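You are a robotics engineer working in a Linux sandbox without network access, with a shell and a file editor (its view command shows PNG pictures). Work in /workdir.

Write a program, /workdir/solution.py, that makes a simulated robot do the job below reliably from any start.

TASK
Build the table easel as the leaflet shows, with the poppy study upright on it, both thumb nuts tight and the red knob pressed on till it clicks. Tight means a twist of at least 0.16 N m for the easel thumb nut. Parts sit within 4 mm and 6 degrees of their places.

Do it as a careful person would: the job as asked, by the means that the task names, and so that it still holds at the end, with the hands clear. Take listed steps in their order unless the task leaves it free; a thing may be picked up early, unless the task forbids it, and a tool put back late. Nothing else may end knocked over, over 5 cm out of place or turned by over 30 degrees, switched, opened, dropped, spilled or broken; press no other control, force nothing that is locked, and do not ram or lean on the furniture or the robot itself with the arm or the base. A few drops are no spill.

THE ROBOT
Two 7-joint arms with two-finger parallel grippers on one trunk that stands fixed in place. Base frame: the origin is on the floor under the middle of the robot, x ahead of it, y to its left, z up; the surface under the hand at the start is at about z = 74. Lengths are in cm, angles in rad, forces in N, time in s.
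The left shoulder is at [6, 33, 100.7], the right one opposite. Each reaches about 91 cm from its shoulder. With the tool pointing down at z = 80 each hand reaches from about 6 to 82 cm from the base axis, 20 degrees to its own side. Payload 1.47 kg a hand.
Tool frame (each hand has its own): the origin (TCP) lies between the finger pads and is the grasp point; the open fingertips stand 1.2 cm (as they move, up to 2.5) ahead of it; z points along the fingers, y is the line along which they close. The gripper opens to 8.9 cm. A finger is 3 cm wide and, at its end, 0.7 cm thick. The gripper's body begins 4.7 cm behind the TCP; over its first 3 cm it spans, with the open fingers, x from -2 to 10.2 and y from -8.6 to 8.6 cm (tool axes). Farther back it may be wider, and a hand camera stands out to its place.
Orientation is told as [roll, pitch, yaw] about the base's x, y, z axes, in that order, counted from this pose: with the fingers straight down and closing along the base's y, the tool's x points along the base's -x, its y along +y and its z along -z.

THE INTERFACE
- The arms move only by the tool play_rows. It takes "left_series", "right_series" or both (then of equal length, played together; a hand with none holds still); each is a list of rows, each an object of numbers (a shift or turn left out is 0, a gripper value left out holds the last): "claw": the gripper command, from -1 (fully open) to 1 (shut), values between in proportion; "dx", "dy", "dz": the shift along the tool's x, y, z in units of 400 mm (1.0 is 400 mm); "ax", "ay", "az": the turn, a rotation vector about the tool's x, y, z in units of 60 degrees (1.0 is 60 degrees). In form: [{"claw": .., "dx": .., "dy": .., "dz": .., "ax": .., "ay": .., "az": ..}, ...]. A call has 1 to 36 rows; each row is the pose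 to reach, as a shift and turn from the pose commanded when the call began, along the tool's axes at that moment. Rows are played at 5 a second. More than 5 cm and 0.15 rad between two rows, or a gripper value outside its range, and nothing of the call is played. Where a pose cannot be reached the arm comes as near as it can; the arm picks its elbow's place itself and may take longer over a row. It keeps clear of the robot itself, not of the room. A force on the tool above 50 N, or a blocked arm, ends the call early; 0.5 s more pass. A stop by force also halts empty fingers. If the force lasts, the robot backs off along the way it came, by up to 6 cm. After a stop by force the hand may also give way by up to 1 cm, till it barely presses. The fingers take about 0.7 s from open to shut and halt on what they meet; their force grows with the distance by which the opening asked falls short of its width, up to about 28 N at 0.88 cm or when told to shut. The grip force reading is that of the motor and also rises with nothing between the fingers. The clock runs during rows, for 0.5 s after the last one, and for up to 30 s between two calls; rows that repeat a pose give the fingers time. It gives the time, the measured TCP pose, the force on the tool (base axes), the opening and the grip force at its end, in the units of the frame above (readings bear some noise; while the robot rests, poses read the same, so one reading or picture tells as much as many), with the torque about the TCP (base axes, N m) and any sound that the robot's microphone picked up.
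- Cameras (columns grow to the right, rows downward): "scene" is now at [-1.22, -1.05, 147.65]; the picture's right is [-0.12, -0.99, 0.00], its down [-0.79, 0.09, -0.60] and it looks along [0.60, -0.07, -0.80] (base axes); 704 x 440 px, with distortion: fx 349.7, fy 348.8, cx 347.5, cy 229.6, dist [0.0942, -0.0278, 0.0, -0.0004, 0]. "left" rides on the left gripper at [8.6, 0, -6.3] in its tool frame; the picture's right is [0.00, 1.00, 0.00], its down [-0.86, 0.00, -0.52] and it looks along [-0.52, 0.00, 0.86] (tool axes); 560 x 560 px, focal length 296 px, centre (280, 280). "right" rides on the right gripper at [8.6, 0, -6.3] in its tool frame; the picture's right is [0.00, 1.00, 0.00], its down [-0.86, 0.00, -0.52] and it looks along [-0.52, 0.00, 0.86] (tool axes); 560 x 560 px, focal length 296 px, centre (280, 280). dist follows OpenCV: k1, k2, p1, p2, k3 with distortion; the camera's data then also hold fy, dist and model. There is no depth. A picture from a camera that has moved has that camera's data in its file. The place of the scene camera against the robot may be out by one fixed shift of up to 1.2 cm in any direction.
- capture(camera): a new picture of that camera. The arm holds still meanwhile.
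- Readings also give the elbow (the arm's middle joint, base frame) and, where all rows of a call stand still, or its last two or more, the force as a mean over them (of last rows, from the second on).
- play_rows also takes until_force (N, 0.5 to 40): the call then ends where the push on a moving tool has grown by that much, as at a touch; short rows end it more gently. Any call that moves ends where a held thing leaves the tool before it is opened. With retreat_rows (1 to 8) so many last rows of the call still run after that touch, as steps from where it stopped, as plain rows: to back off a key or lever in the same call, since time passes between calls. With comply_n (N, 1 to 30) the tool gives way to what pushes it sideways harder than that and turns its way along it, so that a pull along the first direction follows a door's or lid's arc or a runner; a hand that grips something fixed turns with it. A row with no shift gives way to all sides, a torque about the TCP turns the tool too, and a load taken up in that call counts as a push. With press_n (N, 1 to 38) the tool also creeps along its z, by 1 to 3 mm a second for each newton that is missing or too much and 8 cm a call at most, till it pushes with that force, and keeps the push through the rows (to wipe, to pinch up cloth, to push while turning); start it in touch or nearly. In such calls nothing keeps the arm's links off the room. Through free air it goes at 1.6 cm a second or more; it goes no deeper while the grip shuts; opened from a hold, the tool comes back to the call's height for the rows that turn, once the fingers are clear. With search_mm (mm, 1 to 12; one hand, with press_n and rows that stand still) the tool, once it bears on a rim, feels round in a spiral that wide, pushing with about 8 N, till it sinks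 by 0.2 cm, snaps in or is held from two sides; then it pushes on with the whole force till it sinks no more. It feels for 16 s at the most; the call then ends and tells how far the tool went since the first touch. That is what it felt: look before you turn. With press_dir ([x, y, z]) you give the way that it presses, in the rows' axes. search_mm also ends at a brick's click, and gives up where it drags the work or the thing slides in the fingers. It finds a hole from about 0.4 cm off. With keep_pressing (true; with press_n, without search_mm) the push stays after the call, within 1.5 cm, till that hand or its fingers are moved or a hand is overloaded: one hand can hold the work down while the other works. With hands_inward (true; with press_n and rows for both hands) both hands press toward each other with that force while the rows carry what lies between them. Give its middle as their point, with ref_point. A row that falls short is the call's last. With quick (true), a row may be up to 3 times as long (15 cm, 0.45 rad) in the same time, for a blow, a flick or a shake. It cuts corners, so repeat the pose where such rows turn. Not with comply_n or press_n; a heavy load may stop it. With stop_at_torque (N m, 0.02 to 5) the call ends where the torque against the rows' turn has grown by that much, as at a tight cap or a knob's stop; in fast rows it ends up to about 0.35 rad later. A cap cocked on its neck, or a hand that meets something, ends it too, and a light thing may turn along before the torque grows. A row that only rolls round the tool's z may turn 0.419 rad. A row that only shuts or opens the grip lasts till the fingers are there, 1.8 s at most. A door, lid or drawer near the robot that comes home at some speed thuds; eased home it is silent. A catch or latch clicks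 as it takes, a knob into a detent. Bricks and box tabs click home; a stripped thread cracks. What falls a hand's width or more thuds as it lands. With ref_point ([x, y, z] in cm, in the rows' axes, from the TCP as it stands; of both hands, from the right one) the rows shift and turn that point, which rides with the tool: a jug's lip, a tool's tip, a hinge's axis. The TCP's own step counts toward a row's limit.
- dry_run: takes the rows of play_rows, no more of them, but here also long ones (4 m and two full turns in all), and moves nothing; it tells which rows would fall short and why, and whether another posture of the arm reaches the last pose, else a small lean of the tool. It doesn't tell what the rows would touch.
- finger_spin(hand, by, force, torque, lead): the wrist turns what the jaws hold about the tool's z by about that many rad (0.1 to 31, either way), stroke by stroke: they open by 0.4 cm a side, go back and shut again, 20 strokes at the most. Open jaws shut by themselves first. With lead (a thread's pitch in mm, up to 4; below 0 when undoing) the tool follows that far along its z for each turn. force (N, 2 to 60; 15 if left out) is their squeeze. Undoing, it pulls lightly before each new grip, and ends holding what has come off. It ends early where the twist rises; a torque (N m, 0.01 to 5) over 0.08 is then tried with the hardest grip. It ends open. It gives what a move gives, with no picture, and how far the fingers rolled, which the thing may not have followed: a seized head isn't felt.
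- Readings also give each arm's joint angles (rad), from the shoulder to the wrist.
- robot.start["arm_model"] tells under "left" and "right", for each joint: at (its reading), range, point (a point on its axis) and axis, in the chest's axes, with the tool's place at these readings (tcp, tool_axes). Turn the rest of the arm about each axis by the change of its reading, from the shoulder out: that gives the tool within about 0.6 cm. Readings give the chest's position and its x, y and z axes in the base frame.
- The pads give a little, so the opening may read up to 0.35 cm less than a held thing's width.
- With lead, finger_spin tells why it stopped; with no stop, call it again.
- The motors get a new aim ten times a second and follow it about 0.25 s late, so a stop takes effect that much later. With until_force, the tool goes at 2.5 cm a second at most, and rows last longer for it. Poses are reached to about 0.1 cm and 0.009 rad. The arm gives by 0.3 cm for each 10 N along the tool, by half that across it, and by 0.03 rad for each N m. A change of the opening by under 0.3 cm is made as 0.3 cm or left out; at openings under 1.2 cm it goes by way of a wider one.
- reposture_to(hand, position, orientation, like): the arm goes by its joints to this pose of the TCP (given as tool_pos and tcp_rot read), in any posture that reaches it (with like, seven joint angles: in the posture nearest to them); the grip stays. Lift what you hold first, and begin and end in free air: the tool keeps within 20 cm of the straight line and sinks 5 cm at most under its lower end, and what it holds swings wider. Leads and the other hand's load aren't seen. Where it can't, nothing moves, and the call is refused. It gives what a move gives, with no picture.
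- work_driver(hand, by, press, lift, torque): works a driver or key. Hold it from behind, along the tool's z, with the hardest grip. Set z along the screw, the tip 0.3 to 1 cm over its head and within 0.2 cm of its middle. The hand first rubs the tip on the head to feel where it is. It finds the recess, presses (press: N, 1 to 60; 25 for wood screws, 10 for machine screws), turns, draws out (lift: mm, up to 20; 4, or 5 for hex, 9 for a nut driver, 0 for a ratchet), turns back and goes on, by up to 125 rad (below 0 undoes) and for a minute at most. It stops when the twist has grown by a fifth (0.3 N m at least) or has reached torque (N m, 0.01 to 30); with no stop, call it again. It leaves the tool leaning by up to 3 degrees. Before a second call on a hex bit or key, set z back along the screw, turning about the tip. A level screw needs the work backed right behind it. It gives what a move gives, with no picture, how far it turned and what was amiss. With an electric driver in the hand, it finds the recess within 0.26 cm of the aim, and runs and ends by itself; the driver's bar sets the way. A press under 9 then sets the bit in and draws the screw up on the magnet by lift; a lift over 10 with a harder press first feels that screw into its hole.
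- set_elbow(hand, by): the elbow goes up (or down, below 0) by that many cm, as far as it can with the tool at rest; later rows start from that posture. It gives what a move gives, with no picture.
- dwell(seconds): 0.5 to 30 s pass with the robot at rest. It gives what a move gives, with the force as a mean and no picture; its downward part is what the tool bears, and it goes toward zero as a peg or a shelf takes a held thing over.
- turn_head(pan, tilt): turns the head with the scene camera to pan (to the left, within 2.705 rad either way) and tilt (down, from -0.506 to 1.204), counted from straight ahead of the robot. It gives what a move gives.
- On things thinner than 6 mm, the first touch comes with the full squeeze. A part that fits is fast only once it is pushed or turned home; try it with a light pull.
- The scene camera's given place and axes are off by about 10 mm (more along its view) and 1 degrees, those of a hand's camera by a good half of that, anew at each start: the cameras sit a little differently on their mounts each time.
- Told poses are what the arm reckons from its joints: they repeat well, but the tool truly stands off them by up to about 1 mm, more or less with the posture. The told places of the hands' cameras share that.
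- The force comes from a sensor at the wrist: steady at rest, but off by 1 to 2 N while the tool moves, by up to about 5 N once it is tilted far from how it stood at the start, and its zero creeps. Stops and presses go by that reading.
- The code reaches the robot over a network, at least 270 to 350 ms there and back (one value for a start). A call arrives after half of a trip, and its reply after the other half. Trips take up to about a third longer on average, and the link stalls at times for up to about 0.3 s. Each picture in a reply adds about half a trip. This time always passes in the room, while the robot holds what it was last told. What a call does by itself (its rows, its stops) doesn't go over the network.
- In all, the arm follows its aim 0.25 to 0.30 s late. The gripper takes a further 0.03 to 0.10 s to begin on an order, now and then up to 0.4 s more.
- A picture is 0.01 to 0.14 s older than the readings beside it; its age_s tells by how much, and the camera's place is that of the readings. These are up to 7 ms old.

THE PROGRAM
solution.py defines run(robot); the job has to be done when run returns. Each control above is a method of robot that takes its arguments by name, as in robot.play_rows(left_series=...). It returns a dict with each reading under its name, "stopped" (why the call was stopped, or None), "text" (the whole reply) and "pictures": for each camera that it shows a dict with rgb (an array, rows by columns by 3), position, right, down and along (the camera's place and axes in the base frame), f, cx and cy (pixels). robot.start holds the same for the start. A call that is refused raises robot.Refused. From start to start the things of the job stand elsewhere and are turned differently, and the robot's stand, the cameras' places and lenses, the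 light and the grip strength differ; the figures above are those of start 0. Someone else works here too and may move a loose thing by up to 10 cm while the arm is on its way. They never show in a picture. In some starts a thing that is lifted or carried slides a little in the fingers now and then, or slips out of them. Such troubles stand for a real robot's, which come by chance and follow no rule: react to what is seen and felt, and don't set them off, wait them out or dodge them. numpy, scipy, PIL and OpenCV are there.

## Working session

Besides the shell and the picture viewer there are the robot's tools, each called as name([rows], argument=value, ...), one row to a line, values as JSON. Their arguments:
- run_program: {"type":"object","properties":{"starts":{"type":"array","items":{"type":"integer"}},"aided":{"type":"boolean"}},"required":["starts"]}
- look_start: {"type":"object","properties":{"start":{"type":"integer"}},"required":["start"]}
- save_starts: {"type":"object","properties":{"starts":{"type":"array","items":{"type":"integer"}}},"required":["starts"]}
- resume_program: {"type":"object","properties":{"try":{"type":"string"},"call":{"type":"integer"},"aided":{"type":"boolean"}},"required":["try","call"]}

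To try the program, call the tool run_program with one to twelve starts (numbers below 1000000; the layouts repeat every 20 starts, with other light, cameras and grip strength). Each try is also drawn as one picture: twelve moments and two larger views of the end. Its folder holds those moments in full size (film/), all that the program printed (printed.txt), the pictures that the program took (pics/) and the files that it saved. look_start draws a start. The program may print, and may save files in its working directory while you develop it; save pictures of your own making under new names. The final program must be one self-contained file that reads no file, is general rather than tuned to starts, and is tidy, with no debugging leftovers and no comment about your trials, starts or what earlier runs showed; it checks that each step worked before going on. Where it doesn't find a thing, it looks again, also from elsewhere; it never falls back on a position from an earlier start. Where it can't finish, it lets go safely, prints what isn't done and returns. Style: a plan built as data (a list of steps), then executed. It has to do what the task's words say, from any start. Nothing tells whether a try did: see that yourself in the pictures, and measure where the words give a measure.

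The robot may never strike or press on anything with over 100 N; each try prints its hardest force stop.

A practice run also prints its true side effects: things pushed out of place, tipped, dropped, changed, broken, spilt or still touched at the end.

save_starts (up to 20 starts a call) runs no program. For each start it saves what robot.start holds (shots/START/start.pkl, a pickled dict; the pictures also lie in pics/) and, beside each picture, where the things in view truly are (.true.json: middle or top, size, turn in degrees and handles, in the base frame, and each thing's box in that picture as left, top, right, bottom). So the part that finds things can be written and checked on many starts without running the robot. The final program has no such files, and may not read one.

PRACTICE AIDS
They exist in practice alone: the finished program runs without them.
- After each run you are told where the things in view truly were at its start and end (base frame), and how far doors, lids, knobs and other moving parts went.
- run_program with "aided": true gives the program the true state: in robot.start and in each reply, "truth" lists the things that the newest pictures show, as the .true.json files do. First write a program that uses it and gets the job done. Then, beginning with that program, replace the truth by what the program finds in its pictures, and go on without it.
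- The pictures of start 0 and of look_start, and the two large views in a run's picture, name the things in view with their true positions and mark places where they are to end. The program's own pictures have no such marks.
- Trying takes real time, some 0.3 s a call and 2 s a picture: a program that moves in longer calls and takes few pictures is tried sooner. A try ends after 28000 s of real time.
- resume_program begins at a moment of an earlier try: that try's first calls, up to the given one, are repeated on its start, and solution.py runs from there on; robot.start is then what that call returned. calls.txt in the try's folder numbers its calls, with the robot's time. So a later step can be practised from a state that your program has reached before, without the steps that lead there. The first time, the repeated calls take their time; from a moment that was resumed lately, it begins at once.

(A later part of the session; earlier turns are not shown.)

```bash
cd /workdir; cat src/i_handle.py
```

```text
# ---------------------------------------------------------------------------- handling parts

class Handler(Mover):
    """Finds loose parts, takes them up and sets them down."""
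    ABOVE = pose(0.35 * Z)    # a part is planned to be set down so much higher than it will be
    work_room = Boxes()       # where parts are better not set down

    def look(self, *arms):
        return [arm.capture(self.other(arm)) for arm in arms]

    def overview(self, arm, spots):
        """Pictures from above; each spot is the camera's position and the hand's yaw and lean."""
        views = []
        for position, yaw, lean in spots:
            T = pose(axes=DOWN) @ turn(Z, yaw) @ turn(Y, lean)
            tools = np.array([shift(*(position - (T @ CAMERA)[:3, 3]))
                              @ T @ turn(Z, slack) for slack in (0, 0.4, -0.4)])
            q, costs = self.postures(arm, tools, self.obstacles(arm))
            costs[arm.hand(WIDE_OPEN).gaps(tools, self.obstacles(arm)) < 2] = np.inf
            best = np.argmin(costs + (0, 1, 1))
            if costs[best] < np.inf and self.attempt_travel(arm, tools[best], q[best]):
                views += self.look(arm)
        return views

    def survey(self, aside=0.0):
        """Pictures of the whole table from both hands."""
        views = []
        for arm, y, side in zip(self.arms, (14, -30), (1, -1)):
            views += self.overview(arm, [((31, y + aside, 116), 0, 0.25),
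                                         ((44, y - aside, 116), side * PI / 2, 0.25),
                                         ((60, y + aside, 116), PI, 0.54)])
        return views

    def views_round(self, point):
        """Pictures of a place on the table from three sides, by an empty hand."""
        arm = min(self.arms, key=lambda arm: 100 * bool(arm.load)
                  + np.linalg.norm(point + 4 * Y - arm.linkage.shoulder))
        tall = any(np.linalg.norm((t.T[:3, 3] - point)[:2]) < 25 for t in self.scene.riders())
        height, out = 41 if tall else 32, (point - arm.linkage.shoulder) * (1, 1, 0)
        middle = arm.linkage.shoulder * (1, 1, 0) + unit(out) * np.clip(np.linalg.norm(out), 32, 58)
        bearing, spots = -np.arctan2(out[1], out[0]), []
        for swing, lean in ((PI, 0.54), (PI / 2, 0.3), (-PI / 2, 0.3)):
            side = (pose(axes=DOWN) @ turn(Z, bearing + swing))[:3, 0]
            spots.append((middle + (TABLE + height) * Z + side * (0.54 - lean) * height,
                          bearing + swing, lean))
        return self.overview(arm, spots)

    def take_stock(self):
        """Calibrates the cameras and finds everything, looking again for what is missing."""
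        scene, views = self.scene, []
        for aside in (0, 9, -9):
            views += self.survey(aside)
            if not scene.base.guess and scene.calibrate(views):
                for arm in self.arms[::-1]:
                    x, y = scene.base.T[:2, 3]
                    views += self.overview(arm, [((min(x - 3, 62), y, 106), PI, 0.54)])
                scene.calibrate(views)
            if scene.base.guess:
                scene.chart_table(views)
                scene.take_stock(views, anyhow=aside < 0)
                scene.refine(views)
                scene.chart_table(views)
            LOG("missing", [t.kind.name for t in scene.things if not t.guess])
            if len(scene.known()) == len(scene.things):
                return
        raise Trouble("not found: " + ", ".join(t.kind.name for t in scene.things if not t.guess))

    def relocate(self, thing, near):
        """Looks for a thing that is not where it was thought to be, and checks the others too."""
        scene, views = self.scene, self.look(*self.arms)
        for more, least in ((list, 0.8), (lambda: self.views_round(near), scene.SURE - 0.05),
                            (self.survey, 0.6), (lambda: self.survey(9), 0.5)):
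            views += more()
            if scene.find(thing, views, anyhow=more is not list, least=least):
                LOG("found again:", thing.kind.name, thing.T[:3, 3], thing.T[2, :3], thing.level)
                return scene.review(views, [thing]) if more is not list else None
        raise Trouble(f"the {thing.kind.name} cannot be found")

    # ---- taking up

    def wishes(self, kind, below=np.inf):
        """The pairs of arm and grip for a kind of part, with their costs, up to some cost."""
        return {(arm, grip): grip.cost
                for arm in self.arms for grip in kind.grips if grip.cost < below}

    def picks(self, thing, wishes):
        """Stances for taking a thing where it is; a grip that has failed on it costs more."""
        parts = [thing.T @ T for T in thing.kind.turns]
        found = self.stances(wishes, parts, thing.exit, self.scene.boxes([thing]))
        for stance in found:
            stance.cost += thing.misses[stance.arm, stance.grip]
        return sorted(found, key=lambda stance: stance.cost)

    def grasp(self, thing, stance):
        """Closes the hand on a thing. If a look shows it elsewhere, it is only found again."""
        arm, grip = stance.arm, stance.grip
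        opening = grip.width + 2 * grip.play
        LOG("grasp", thing.kind.name, arm.side, thing.kind.grips.index(grip), round(stance.cost, 2), stance.T[:3, 3])
        self.travel(arm, stance.hover, stance.q, stance.sweep(), opening)
        if not self.scene.confirms(self.look(arm), thing) and not thing.carrier:
            self.relocate(thing, thing.T[:3, 3])
            return False
        part = thing.T @ thing.kind.turns[stance.tag]
        if thing.kind.axis is not None:
            part = pose(part[:3, 3], aligned(stance.T @ inv(grip.T), part, thing.kind.axis))
        goal = part @ grip.T
        LOG("off by", gap(goal, stance.T))
        if (gap(goal, stance.T) > np.array([1.0, 0.2])).any():
            return False
        way = stance.hover[:3, 3] - stance.T[:3, 3]
        sides = hand_boxes(opening + 2).at(along(goal, way, [0.35, 0.6]))
        near = 1 if sides.touch(self.scene.boxes([thing]), 0.5) or not thing.level else 0.6
        arm.move(pose(near * way) @ goal, opening=opening)
        if arm.move(goal, step=0.5, until_force=5) and self.still_there(arm, thing):
            arm.set_fingers(0)
            if -0.5 < arm.opening - grip.width < 0.3:
                thing.set(inv(arm.tool) @ part, arm, shift(0, 0, finger_reach(grip.width) - 0.7))
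                arm.load, arm.grip = thing, grip
                return True
            arm.set_fingers(opening)
        LOG("missed")
        thing.misses[arm, grip] += 1
        arm.move(pose(way) @ goal)
        if thing.misses.total() % 2 == 0 and not thing.carrier:
            self.scene.find(thing, self.views_round(thing.T[:3, 3]), True, 0.6)
        return False

    def still_there(self, arm, thing):
        """Whether a last look from between the open fingers leaves no doubt about the thing."""
        seen, nudge = self.scene.sightings(thing, self.look(arm)), Guess(cm=0.1, rad=0.01)
        seen[0].chain = seen[0].chain + [nudge]
        fit(seen, [nudge])
        LOG("still there", len(seen[0]), support(seen), SHOW([seen[0].view], seen))
        return len(seen[0]) < 40 or support(seen) > 0.45

    def take(self, thing, stance):
        """Grasps and lifts a thing, and sees how it sits in the fingers."""
        arm, way = stance.arm, thing.exit
        if not self.grasp(thing, stance):
            return False
        arm.move(pose(unit(way)) @ arm.aim, pose(way) @ arm.aim)
        self.check_load(arm)
        return True

    def check_load(self, arm, *others, earlier=()):
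        """Measures the held thing anew, with any things that it is to meet; gives the sightings
        of those."""
        if not arm.holds():
            raise Trouble(f"the {arm.load.kind.name} is no longer in the fingers")
        views = self.look(arm, self.other(arm)) if others else self.look(arm)
        _, *seen = self.scene.measure(views, [arm.load, *others], earlier)
        guess = arm.load.guess
        LOG("in hand", to_twist(inv(guess.nominal) @ guess.T))
        if (gap(guess.nominal, guess.T) > np.array([0.25, 0.04])).any():
            guess.settle((1, 0, 1, 0, 1, 0))
        for thing, sightings in zip(others, seen):
            if in_view(sightings) and support(sightings) < 0.45:
                raise Trouble(f"the {thing.kind.name} is not where it was")
        return sum(seen, [])

    # ---- setting down

    def held(self, arm):
        """The grip that the hand has on its load, as last seen."""
        return Grip(inv(arm.load.local), arm.grip.width, 0, arm.grip.play)

    def let_go(self, arm):
        arm.load, arm.engaged = None, False
        arm.set_fingers(min(arm.grip.width + 2 * arm.grip.play, WIDE_OPEN))
        self.withdraw(arm, 1.5)

    def set_down(self, arm, stance):
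        """Carries the load to a stance over the table and leaves it there."""
        thing = arm.load
        self.travel(arm, stance.hover, stance.q, stance.sweep())
        part = inv(self.ABOVE) @ stance.T @ inv(stance.grip.T)
        self.check_load(arm)
        goal = part @ inv(thing.local)
        arm.move(pose(0.7 * thing.LIFT) @ goal)
        if not arm.move(pose(0.8 * Z) @ goal, step=0.5, until_force=5):
            raise Trouble(f"something is in the way of the {thing.kind.name}")
        arm.move(pose(-0.3 * Z) @ goal, step=0.12, until_force=2.5)
        thing.set(part)
        thing.misses.clear()
        self.let_go(arm)

    def spots(self, thing, keep_out):
        """Free places for a thing in holders and on the table, the likeliest to serve first."""
        scene, kind = self.scene, thing.kind
        x, y = np.mgrid[scene.near_edge + 3:78:3, -51:40:3].reshape(2, -1)
        points = np.column_stack([x, y, np.full(len(x), TABLE)])
        reach = np.min([np.linalg.norm((points - arm.linkage.shoulder)[:, :2], axis=1)
                        for arm in self.arms], 0)
        cost = 0.03 * np.linalg.norm(points - thing.T[:3, 3], axis=1) + ((reach - 46) / 14) ** 2
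        yaws = np.arange(12) * PI / 6 if kind.axis is not Z else [0]
        places = np.array([pose(p) @ turn(Z, yaw) for p in points for yaw in yaws])
        poses, body = places @ kind.rests[0], kind.shape.body
        gaps = np.minimum(body.gaps(poses, scene.boxes([thing])), body.gaps(poses, keep_out) + 1.0)
        a, b, _ = abs(body.at(kind.rests[0]).corners()).max((0, 1)) + 2
        floor = np.mgrid[-a:a:int(2 * a) * 1j, -b:b:int(2 * b) * 1j, 0:1].reshape(3, -1)
        cells = Chart.cells((places[:, :3, :3] @ floor + places[:, :3, 3:]).transpose(0, 2, 1))
        cells = np.clip(cells, 0, np.array(Chart.SIZE) - 1)
        free = scene.bare[cells[..., 0], cells[..., 1]].all(1) & (gaps > 1.3)
        cost = np.repeat(cost, len(yaws)) + 0.5 * (3 - gaps) + self.random.uniform(0, 0.6, len(poses))
        order = np.argsort(cost + 3 * (body.gaps(poses, self.work_room) < 0))
        others = [t.T[:3, 3] for t in scene.known([thing]) if t.kind is kind]
        slots = [T for T in scene.slots(kind) if all(np.linalg.norm(T[:3, 3] - p) > 1.5 for p in others)]
        return slots + list(poses[order[free[order]]])

    def putting(self, thing, nows, laters, keep_out):
        """A stance, if there is one, for setting a thing down with one of the wishes in nows, such
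        that one of those in laters can take it up again."""
        spots, turns, things = self.spots(thing, keep_out), thing.kind.turns, self.scene.boxes([thing])
        size = 24 if len(turns) < 8 else 4
        for first in range(0, min(len(spots), 16 * size), size):
            parts = np.array([T @ spin for T in spots[first:first + size] for spin in turns])
            puts, again = self.stances(nows, self.ABOVE @ parts, thing.LIFT, things), {}
            for s in self.stances(laters, parts, thing.LIFT, things)[::-1] if puts else []:
                again[s.tag // len(turns)] = s.cost + laters[s.arm, s.grip]
            options = [(s.cost + nows[s.arm, s.grip] + again[s.tag // len(turns)], s)
                       for s in puts if s.tag // len(turns) in again]
            if options:
                return min(options, key=lambda option: option[0])[1]
        return None

    def hand_over(self, arm):
        """Passes the load to the other hand, in the air and in a grip fit for building."""
        thing, taker, obstacles = arm.load, self.other(arm), self.obstacles(arm)
        holder = hand_boxes(arm.opening + 2 * arm.grip.play).at(along(SAME, -Z, (0, 3)))
        parts = [pose((40, 0, 116), R) @ pose(-thing.kind.middle)
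                 for R in Rotation.from_quat(self.random.normal(size=(80, 4))).as_matrix()]
        tools, options = parts @ inv(thing.local), []
        q, costs = self.postures(arm, tools, obstacles)
        costs[arm.hand().gaps(tools, obstacles + self.trunk) < 3] = np.inf
        for grip, (tag, spin) in itertools.product(thing.kind.grips, enumerate(thing.kind.turns)):
            sweep = hand_boxes(grip.width + 2 * grip.play).at(spin @ along(grip.T, -grip.T[:3, 2], (0, 3, 7)))
            if grip.cost < SPARE and len(options) < 300 and not sweep.at(thing.local).touch(holder, 0.3):
                goals = parts @ spin @ grip.T
                hovers = goals @ shift(0, 0, -7)
                postures, total = self.postures(taker, hovers, obstacles)
                total += costs + grip.cost
                total[sweep.gaps(parts, obstacles + self.trunk) < 2] = np.inf
                options += [(k, Stance(taker, grip, goals[k], hovers[k], postures[k], total[k], tag))
                            for k in np.flatnonzero(total < np.inf)]
        for k, stance in sorted(options, key=lambda option: option[1].cost):
            if not stance.sweep().touch(arm.linkage.links(q[k][None]), 2.5):
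                LOG("hand over", thing.kind.name)
                self.travel(arm, tools[k], q[k])
                arm.engaged = True
                if not self.grasp(thing, stance):
                    break
                return self.let_go(arm)
        raise Trouble(f"the {thing.kind.name} can be neither set down nor handed over")

    def set_aside(self, arm, laters, keep_out=Boxes()):
        """Sets the load down where one of the wishes in laters, or else any, can take it again."""
        thing = arm.load
        for holder in (arm, self.other(arm)):
            if holder is not arm:
                self.hand_over(arm)
            for wishes in (laters, self.wishes(thing.kind)):
                stance = self.putting(thing, {(holder, self.held(holder)): 0}, wishes, keep_out)
                if stance:
                    return self.set_down(holder, stance)
        raise Trouble(f"there is no free place for the {thing.kind.name}")

    def shift_thing(self, thing, laters, keep_out=Boxes()):
        """Moves a loose thing to a place from which one of the wishes in laters can take it."""
        for _ in range(5):
            picks = {(s.arm, s.grip): s for s in self.picks(thing, self.wishes(thing.kind))[::-1]}
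            if not picks:
                raise Trouble(f"no hand can get at the {thing.kind.name}")
            nows = {wish: s.cost for wish, s in sorted(picks.items(), key=lambda p: p[1].cost)[:8]}
            put = self.putting(thing, nows, laters, keep_out)
            pick = picks[(put.arm, put.grip) if put else next(iter(nows))]
            if self.take(thing, pick):
                found = put and self.stances([(put.arm, self.held(put.arm))], put.T @ inv(put.grip.T),
                                             thing.LIFT, self.scene.boxes([thing]))
                if found:
                    return self.set_down(pick.arm, found[0])
                return self.set_aside(pick.arm, laters, keep_out)
        raise Trouble(f"the {thing.kind.name} could not be taken up")

    def empty_hand(self, arm):
        if arm.load:
            self.set_aside(arm, self.wishes(arm.load.kind, 0.5))

    def clear(self, boxes):
        """Moves the loose parts that lie within the boxes to places outside them."""
        for thing in self.scene.movable():
            if thing.shape.hull.at(thing.T).touch(boxes):
                LOG("clearing", thing.kind.name)
                self.shift_thing(thing, self.wishes(thing.kind, 0.5), boxes.grown(0.5))
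```

```bash
cd /workdir; cat src/g_scene.py
```

```text
# ---------------------------------------------------------------------------- the scene

class Chart:
    """Pictures laid onto level planes over the table: rows along x, columns along y. It counts the
    pictures that see each cell and those that show a colour there. The known boxes hide cells;
    of them, those that are alike may show that colour themselves."""
    CELL, ORIGIN, SIZE = 0.3, np.array([12.0, -78.0]), (340, 430)

    def __init__(self, views, colour, heights, known, alike=None):
        total = np.zeros((len(heights), *self.SIZE, 2), np.float32)
        rows, columns = np.indices(self.SIZE, np.float32, sparse=True)
        for view in views:
            clear = view.clear_of(view.robot + known)
            shown = view.shows(colour) * (clear if alike is None else view.clear_of(view.robot + alike))
            layers = np.float32(np.dstack([shown, clear | shown]))
            lens = np.array([[view.f, 0, view.centre[0]], [0, view.f, view.centre[1]], [0, 0, 1]])
            for level, height in zip(total, heights):
                warp = lens @ inv(view.T)[:3] @ [[0, self.CELL, self.ORIGIN[0]],
                                                 [self.CELL, 0, self.ORIGIN[1]],
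                                                 [0, 0, TABLE + height], [0, 0, 1]]
                ahead = warp[2, 0] * columns + warp[2, 2] > -warp[2, 1] * rows
                cv2.accumulate(cv2.warpPerspective(layers, warp, self.SIZE[::-1],
                                                   flags=cv2.INTER_LINEAR | cv2.WARP_INVERSE_MAP),
                               level, np.uint8(ahead))
        self.hits, self.sights = total[..., 0], total[..., 1]
        self.seen = self.sights[0] > 0.5
        self.share = self.hits[0] / (self.sights[0] + 0.2)

    @classmethod
    def cells(cls, points):
        return np.int32(np.round((np.asarray(points)[..., :2] - cls.ORIGIN) / cls.CELL))

    @classmethod
    def stamp(cls, boxes, reach):
        """The boxes' footprint, in a square of cells about the origin."""
        mask = np.zeros((2 * reach + 1,) * 2, np.uint8)
        for corners in boxes.corners():
            points = np.int32(np.round((corners[:, 1::-1] / cls.CELL + reach) * 8))
            cv2.fillConvexPoly(mask, cv2.convexHull(points), 1, shift=3)
        return mask

    def matches(self, boxes, turn_of_symmetry, allowed, count):
        """The likeliest poses of a footprint that has this colour inside and another round it."""
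        radius = np.linalg.norm(boxes.corners()[..., :2], axis=2).max()
        yaws = np.arange(0, turn_of_symmetry, max(min(0.9 / radius, 0.26), 0.08))
        scores, stamps = [], [self.stamp(boxes.at(turn(Z, yaw)), int(radius / self.CELL) + 6)
                              for yaw in yaws]
        for inside in stamps:
            rim = (cv2.dilate(inside, np.ones((9, 9))) - cv2.dilate(inside, np.ones((3, 3))))
            scores.append(cv2.filter2D(self.share, -1, np.float32(inside / inside.sum()
                                                                  - rim / rim.sum())))
        best, which = np.max(scores, 0) * allowed, np.argmax(scores, 0)
        found = []
        while len(found) < count and best.max() > max([0.2] + [0.6 * f[1] for f in found]):
            cell = np.unravel_index(best.argmax(), best.shape)
            x, y = self.ORIGIN + self.CELL * np.array(cell)
            found.append((shift(x, y, TABLE) @ turn(Z, yaws[which[cell]]), best[cell]))
            taken = np.argwhere(ndimage.binary_dilation(stamps[which[cell]], iterations=4))
            taken = np.clip(taken + cell - len(stamps[0]) // 2, 0, np.array(self.SIZE) - 1)
            best[tuple(taken.T)] = 0
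        return found


class Cloud:
    """The room over the table, rated for holding an unknown thing of some colour."""
    HEIGHTS = np.arange(0.3, 27, 0.6)
    SCALE = np.array([Chart.CELL, Chart.CELL, 0.6])
    ORIGIN = np.r_[Chart.ORIGIN, TABLE - 0.3]

    def __init__(self, views, colour, known, alike, allowed):
        chart = Chart(views, colour, self.HEIGHTS, known, alike)
        share = np.moveaxis(chart.hits / (chart.sights + 0.7), 0, 2) ** 2 * allowed[..., None]
        self.share = np.pad(share, ((0, 0), (0, 0), (1, 0)), constant_values=-1)
        self.random = np.random.default_rng(2)

    def likeness(self, points, axes, middles):
        """How well the inner half of the points lies in the colour and the outer half beside it."""
        cells = np.rint((points @ axes.transpose(0, 2, 1) + middles[:, None] - self.ORIGIN) / self.SCALE)
        cells = np.clip(np.int32(cells), 0, np.array(self.share.shape) - 1)
        inner, outer = np.split(self.share[tuple(np.moveaxis(cells, 2, 0))], 2, 1)
        return inner.mean(1) - np.maximum(outer, 0).mean(1) - 0.004 * (middles[:, 2] - TABLE)

    def matches(self, kind, count):
        """The likeliest distinct poses of a kind of thing, each with its likeness."""
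        random, body, n = self.random, kind.shape.body, 1200
        points = kind.middle + (kind.half + 1.3) * random.uniform(-1, 1, (6000, 3))
        outside = (abs((points[:, None, None] - body.middle[:, None]) @ body.axes)[:, :, 0]
                   - body.half).max(2).min(1)
        inner, outer = points[outside < 0][:70], points[(outside > 0.5) & (outside < 1.3)]
        points = np.vstack([inner, outer[:len(inner)]]) - kind.middle
        cells = np.argwhere(self.share > max(0.4 * self.share.max(), 0.1))
        if not len(cells):
            return []
        weight = self.share[tuple(cells.T)] ** 3 * np.exp(-cells[:, 2] / 20.0)
        middles = self.ORIGIN + self.SCALE * random.choice(cells, n, p=weight / weight.sum())
        axes = Rotation.from_quat(random.normal(size=(n, 4))).as_matrix()
        score = self.likeness(points, axes, middles)
        for k, size in enumerate(np.geomspace(1.5, 0.12, 70)):
            turns = Rotation.from_rotvec(random.normal(size=middles.shape) * size * 1.5 * kind.swing)
            tried = axes @ turns.as_matrix(), middles + random.normal(size=middles.shape) * size / 2
            new = self.likeness(points, *tried)
            better = new > score
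            axes[better], middles[better], score[better] = tried[0][better], tried[1][better], new[better]
            order = np.argsort(-score)[:n if k < 30 else 300]
            axes, middles, score = axes[order], middles[order], score[order]
        found = []
        for R, middle, likeness in zip(axes, middles, score):
            T = pose(middle, R) @ pose(-kind.middle)
            if (len(found) < count and likeness > 0.6 * score[0]
                    and not any(kind.like(T, other, 1.2, 0.5) for other, _ in found)):
                found.append((T, np.sqrt(max(likeness, 0))))
        return found


class Thing:
    """One thing. Its guess is the pose of a pivot on its carrier (a hand, the base or, with
    None, the room), and the offset leads from that pivot to the thing's own frame."""
    LIFT = 8 * Z

    def __init__(self, kind):
        self.kind, self.shape = kind, kind.shape
        self.carrier, self.guess, self.offset = None, None, SAME
        self.level = True         # whether it is known to lie level
        self.exit = self.LIFT     # the way by which it comes free
        self.seat = None
        self.misses = collections.Counter()

    @property
    def chain(self):
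        return (self.carrier.chain if self.carrier else []) + [self.guess, self.offset]

    @property
    def local(self):
        return self.guess.T @ self.offset

    @property
    def T(self):
        return resolve(self.chain)[0]

    def set(self, local, carrier=None, pivot=None, level=True):
        """Without a pivot it gets one under its middle if it lies level, else one at its middle."""
        if pivot is None and level:
            boxes = self.shape.body.at(local)
            pivot = shift(*boxes.middle[0, :2], (boxes.middle - boxes.extent())[:, 2].min())
        elif pivot is None:
            pivot = local @ pose(self.kind.middle)
        self.carrier, self.guess, self.offset = carrier, Guess(pivot), inv(pivot) @ local
        self.level, self.exit = level, self.LIFT

    def doubt(self, wide=1.0):
        """Opens the guess to a new fit, as far as the thing can have moved where it is."""
        if isinstance(self.carrier, Arm):
            self.guess.doubt((0.1 * wide, 0.07, 0.08 * wide), (0.012, 0.012 * wide, 0.012), 0)
        elif self.carrier:
            self.guess.doubt((0.05 * wide, 0.05 * wide, 0.08 * wide), 0.022, 0.8)
        elif self.level:
            self.guess.doubt((0.15 * wide, 0.15 * wide, 0.04),
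                             (0.003, 0.003, 0.4 * wide * min(self.kind.swing.min(), 0.2)),
                             (1, 1, 0, 0, 0, 1))
        else:
            self.guess.doubt(0.08 * wide, 0.2 * wide * self.kind.swing)


class Scene:
    """What is known about the table and the things on it."""
    STOCK = ("base", "leaflet", "stand", "study", "tray", "pin", "pin", "washer", "washer", "ledge",
             "rail", "upright", "upright", "mast", "clamp", "brace", "brace", "pot", "beaker",
             "knob", "nut", "nut")
    SURE = 0.72    # the share of a thing's edges that leaves no doubt about it

    def __init__(self):
        self.things = [Thing(KINDS[name]) for name in self.STOCK]
        self.base = self.things[0]
        self.top = np.ones(Chart.SIZE, bool)
        self.bare = np.zeros(Chart.SIZE, bool)
        self.near_edge = 15.0

    def room(self):
        """The table, the wall behind it, the clutter on its far left and the side wall."""
        edge = self.near_edge
        return Boxes.of(((edge - 1, -78, 60), (120, 130, TABLE)),
                        ((edge + 70, -99, 60), (130, 130, 200)),
                        ((edge + 35, 50, 60), (120, 130, 102)), ((-50, -140, 60), (130, -90, 200)))

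    def loose(self):
        """The parts that are not yet built in."""
        return [t for t in self.known() if t.kind.grips and t is not self.base and not t.carrier]

    def movable(self):
        """The loose parts that need no holder to stand in."""
        return [t for t in self.loose() if not self.slots(t.kind)]

    def slots(self, kind):
        """The poses in which holders take a kind of part."""
        return [holder.T @ offset for holder in self.known()
                for name, offset in HOLDERS.get(holder.kind.name, []) if name == kind.name]

    def riders(self):
        return [t for t in self.things if t.carrier is self.base]

    def every(self, name):
        return [t for t in self.things if t.kind.name == name]

    def known(self, without=()):
        """The things whose place is known, but for some and what rides on those."""
        return [t for t in self.things if t.guess and not {t, t.carrier or t} & set(without)]

    def boxes(self, without=(), which="hull"):
        return Boxes.join(getattr(t.shape, which).at(t.T) for t in self.known(without))

    def sightings(self, thing, views):
        cores = Boxes.join(t.shape.core.at(t.T) for t in self.known() if t is not thing)
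        return [Sighting(view, thing.shape, thing.chain, view.robot + cores) for view in views]

    def measure(self, views, things, earlier=(), adjust=True):
        """Fits the things to the views and to earlier sightings of them, and gives the new
        sightings of each. A thing that they do not bear out is sought within wider bounds.
        Between several views the hands' poses are adjusted as well."""
        drifts = list({view.drift: None for view in views + [s.view for s in earlier]})
        drifts = drifts * (adjust and len(drifts) > 1)
        guesses, bounds, results = [t.guess for t in things] + drifts, np.ones(len(things)), []
        before = [g.T for g in guesses]
        for _ in range(3):
            for guess, T in zip(guesses, before):
                guess.T = T
            for thing, wide in zip(things, bounds):
                thing.doubt(wide)
            for drift in drifts:
                drift.doubt(*DRIFT, 0)
            seen = [self.sightings(thing, views) for thing in things]
            rough = [(v.drift, 4 * v.drift.cov) for v in views if v.drift in drifts]
            fit(sum(seen, list(earlier)), guesses, rough + [(t.guess, t.guess.cov) for t in things[::-1]])
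            LOG("measured", [(t.kind.name, [len(x) for x in s], round(support(s), 2)) for t, s in zip(things, seen)], bounds.max(), SHOW(views, sum(seen, [])))
            shares = np.array([support(s) if in_view(s) else self.SURE for s in seen])
            results.append((shares.sum() - 0.06 * np.log(bounds).sum(), seen, [g.T for g in guesses]))
            if shares.min() >= self.SURE:
                break
            bounds = bounds * np.where(shares < self.SURE, 3, 1)
        _, seen, poses = max(results, key=lambda result: result[0])
        for guess, T in zip(guesses, poses):
            guess.T = T
        return seen

    def confirms(self, views, thing):
        """Measures one thing; if the views do not bear it out, its guess stays as it was."""
        before = thing.guess.T
        seen = self.measure(views, [thing], adjust=False)[0]
        if support(seen) > (0.55 if gap(before, thing.guess.T)[0] < 0.7 else 0.68):
            return True
        thing.guess.T = before
        return False

    def chart_table(self, views):
        """Finds the table top and the room on it that nothing unknown takes up."""
        chart = Chart(views, "table", [0], self.boxes().grown(0.5))
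        bare = chart.share > 0.35
        rows = np.flatnonzero(bare.sum(1) > 0.5 * chart.seen.sum(1) + 20)
        self.near_edge = Chart.ORIGIN[0] + Chart.CELL * rows[0]
        depth = slice(rows[0], rows[0] + int(70 / Chart.CELL))
        columns = np.flatnonzero(bare[depth].sum(0) > 0.4 * chart.seen[depth].sum(0) + 10)
        self.top = np.zeros(Chart.SIZE, bool)
        self.top[depth, columns[0]:columns[-1] + 1] = True
        self.bare = self.top & ndimage.binary_closing(bare | ~chart.seen, iterations=2)

    def footprints(self, thing, rest, views):
        """Rough level poses of a thing, each with its likeness, among no other known things."""
        kind = thing.kind
        if kind.name == "leaflet":
            x, y = np.indices(Chart.SIZE) * Chart.CELL + Chart.ORIGIN[:, None, None]
            behind = (abs(x - self.base.T[0, 3] - 16) < 12) & (abs(y - self.base.T[1, 3]) < 20)
            askew = turn(Z, -PI / 2 - 0.3)
            foot = Boxes.of(((-21, 0, 0), (21, 3, 1))).at(askew)
            return [(T @ askew @ inv(rest), 1.0) for T, _ in
                    Chart(views, kind.colour, [0], Boxes()).matches(foot, 0.61, behind, 1)]
        boxes = kind.shape.body.at(rest)
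        height = (boxes.middle + boxes.extent())[:, 2].max()
        chart = Chart(views, kind.colour, [0.6 * height], self.boxes([thing]).grown(0.3))
        if kind.axis is not None and abs(rest[2, :3] @ kind.axis) > 0.9:
            return chart.matches(boxes, 0.01, self.top, 3)
        spins = 2 if boxes.extent()[:, :2].max() > 2.4 else 8
        return [(T @ turn(Z, 2 * PI * k / spins), likeness)
                for T, likeness in chart.matches(boxes, PI, self.top, 3) for k in range(spins)]

    def lying(self, thing, views, rests, wide=1.0):
        """Guesses for a thing that lies on the table: (guess, offset, likeness, whether level)."""
        for rest in rests:
            size = thing.shape.body.at(rest).extent().max(0)[:2]
            for T, likeness in self.footprints(thing, rest, views):
                yield (Guess(T, (*wide * (0.4 + 0.03 * size), 0.02),
                             (0.002, 0.002, min(wide * 0.5 / size.max(), 0.2))), rest, likeness, True)

    def tumbled(self, thing, views):
        """The same for a thing that may lie anyhow, also on other things."""
        kind = thing.kind
        alike = Boxes.join(t.shape.hull.at(t.T) for t in self.known([thing])
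                           if t.kind.colour in (kind.colour, "white"))
        cloud = Cloud(views, kind.colour, self.boxes([thing]).grown(0.3), alike.grown(0.3), self.top)
        for T, likeness in cloud.matches(kind, 20):
            for axes in (T[:3, :3], kind.settled(T)):
                if axes is not None:
                    middle = pose(moved(T, kind.middle), axes)
                    yield Guess(middle, 0.4, kind.swing), pose(-kind.middle), likeness, False

    def find(self, thing, views, anyhow=False, least=0.0):
        """Looks for a thing all over the table, lying in its usual way or anyhow. It is taken as
        found if enough speaks for it, and at least the given share of its edges."""
        kind, cores, found = thing.kind, self.boxes([thing], "core"), [(0.0, 0.0, None)]
        group = [(kind.shape, SAME)] + [(KINDS[name].shape, offset)
                                        for name, offset in HOLDERS.get(kind.name, [])]

        def rate(guess, offset, likeness, level):
            seen = [Sighting(view, shape, [guess, offset @ place], view.robot + cores)
                    for view in views for shape, place in group]
            spread = guess.cov / 4
            fit(seen, [guess], [(guess, guess.cov)] + [(guess, spread)] * (not level))
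            score = support(seen) + 0.6 * likeness + 0.4 * (marked(seen) - 0.5)
            LOG("     ", kind.name, guess.T[:3, 3], (guess.T @ offset)[2, :3], level, likeness, support(seen), marked(seen), sum(map(len, seen)))
            return score - 0.05 * (not level), support(seen), (guess.T @ offset, level)

        rests = kind.rests if anyhow else kind.rests[:1]
        sources = [self.lying(thing, views, rests), self.lying(thing, views, rests[:1], 2.5)]
        for source in sources + [self.tumbled(thing, views)] * (anyhow and thing is not self.base):
            found += itertools.starmap(rate, source)
            score, share, place = max(found, key=lambda entry: entry[0])
            if score > 0.95 and share > self.SURE + 0.08 * anyhow:
                break
        if score < 0.95 or share < least:
            return False
        thing.set(place[0], level=place[1])
        return True

    def calibrate(self, views):
        """Finds the base and, from its several views, how the cameras sit on the hands."""
        mounts = list({view.mount: None for view in views})
        start, best = [(m.T, m.cov) for m in mounts], (0.75, None, None)
        wide = Guess(cm=0.9, rad=(0.012, 0.012, 0.04)).cov
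        for T, _ in self.footprints(self.base, SAME, views)[:2]:
            for mount, (M, cov) in zip(mounts, start):
                mount.T, mount.home, mount.cov = M, M, cov
            self.base.guess = Guess(T, (1, 1, 0.02), (0.001, 0.001, 0.06))
            seen = [s for s in self.sightings(self.base, views) if len(s) > 40]
            slack = [Guess(cm=0.06, rad=0.002) for _ in seen]
            for s, guess in zip(seen, slack):
                s.chain = s.chain + [guess]
            fit(seen, [self.base.guess] + mounts + slack, [(guess, wide) for guess in slack])
            LOG("base", support(seen), [round(support([s]), 2) for s in seen])
            best = max(best, (support(seen), self.base.guess, [m.T for m in mounts]),
                       key=lambda entry: entry[0])
        _, self.base.guess, fitted = best
        for k, mount in enumerate(mounts):
            mount.T, mount.cov = (fitted[k], start[k][1] / 9) if fitted else start[k]
            mount.home = mount.T
        return fitted is not None

    def refine(self, views):
        """Adjusts the cameras and the larger wooden things to each other."""
        things = [t for t in self.known() if t.kind.colour in ("beech", "walnut") and t.level]
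        for thing in things:
            thing.guess.doubt((0.2, 0.2, 0.01), (0.001, 0.001, 0.02))
        links = {link: None for view in views for link in (view.drift, view.mount)}
        fit([s for t in things for s in self.sightings(t, views)],
            [t.guess for t in things] + list(links), reaches=(2.5, 1.8))

    def take_stock(self, views, anyhow):
        """Looks for every thing whose place is not known."""
        for thing in self.things:
            if not thing.guess and self.find(thing, views, anyhow):
                for name, offset in HOLDERS.get(thing.kind.name, []):
                    for rider in [t for t in self.every(name) if not t.guess][:1]:
                        rider.set(thing.T @ offset)

    def review(self, views, without):
        """Checks the things on the table against the views, and finds those that have moved."""
        for thing in self.known(without):
            if (not thing.carrier and thing.kind.name != "leaflet"
                    and in_view(self.sightings(thing, views)) and not self.confirms(views, thing)):
                LOG("review:", thing.kind.name, "is doubtful")
                self.find(thing, views, bool(thing.kind.grips), self.SURE)
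```

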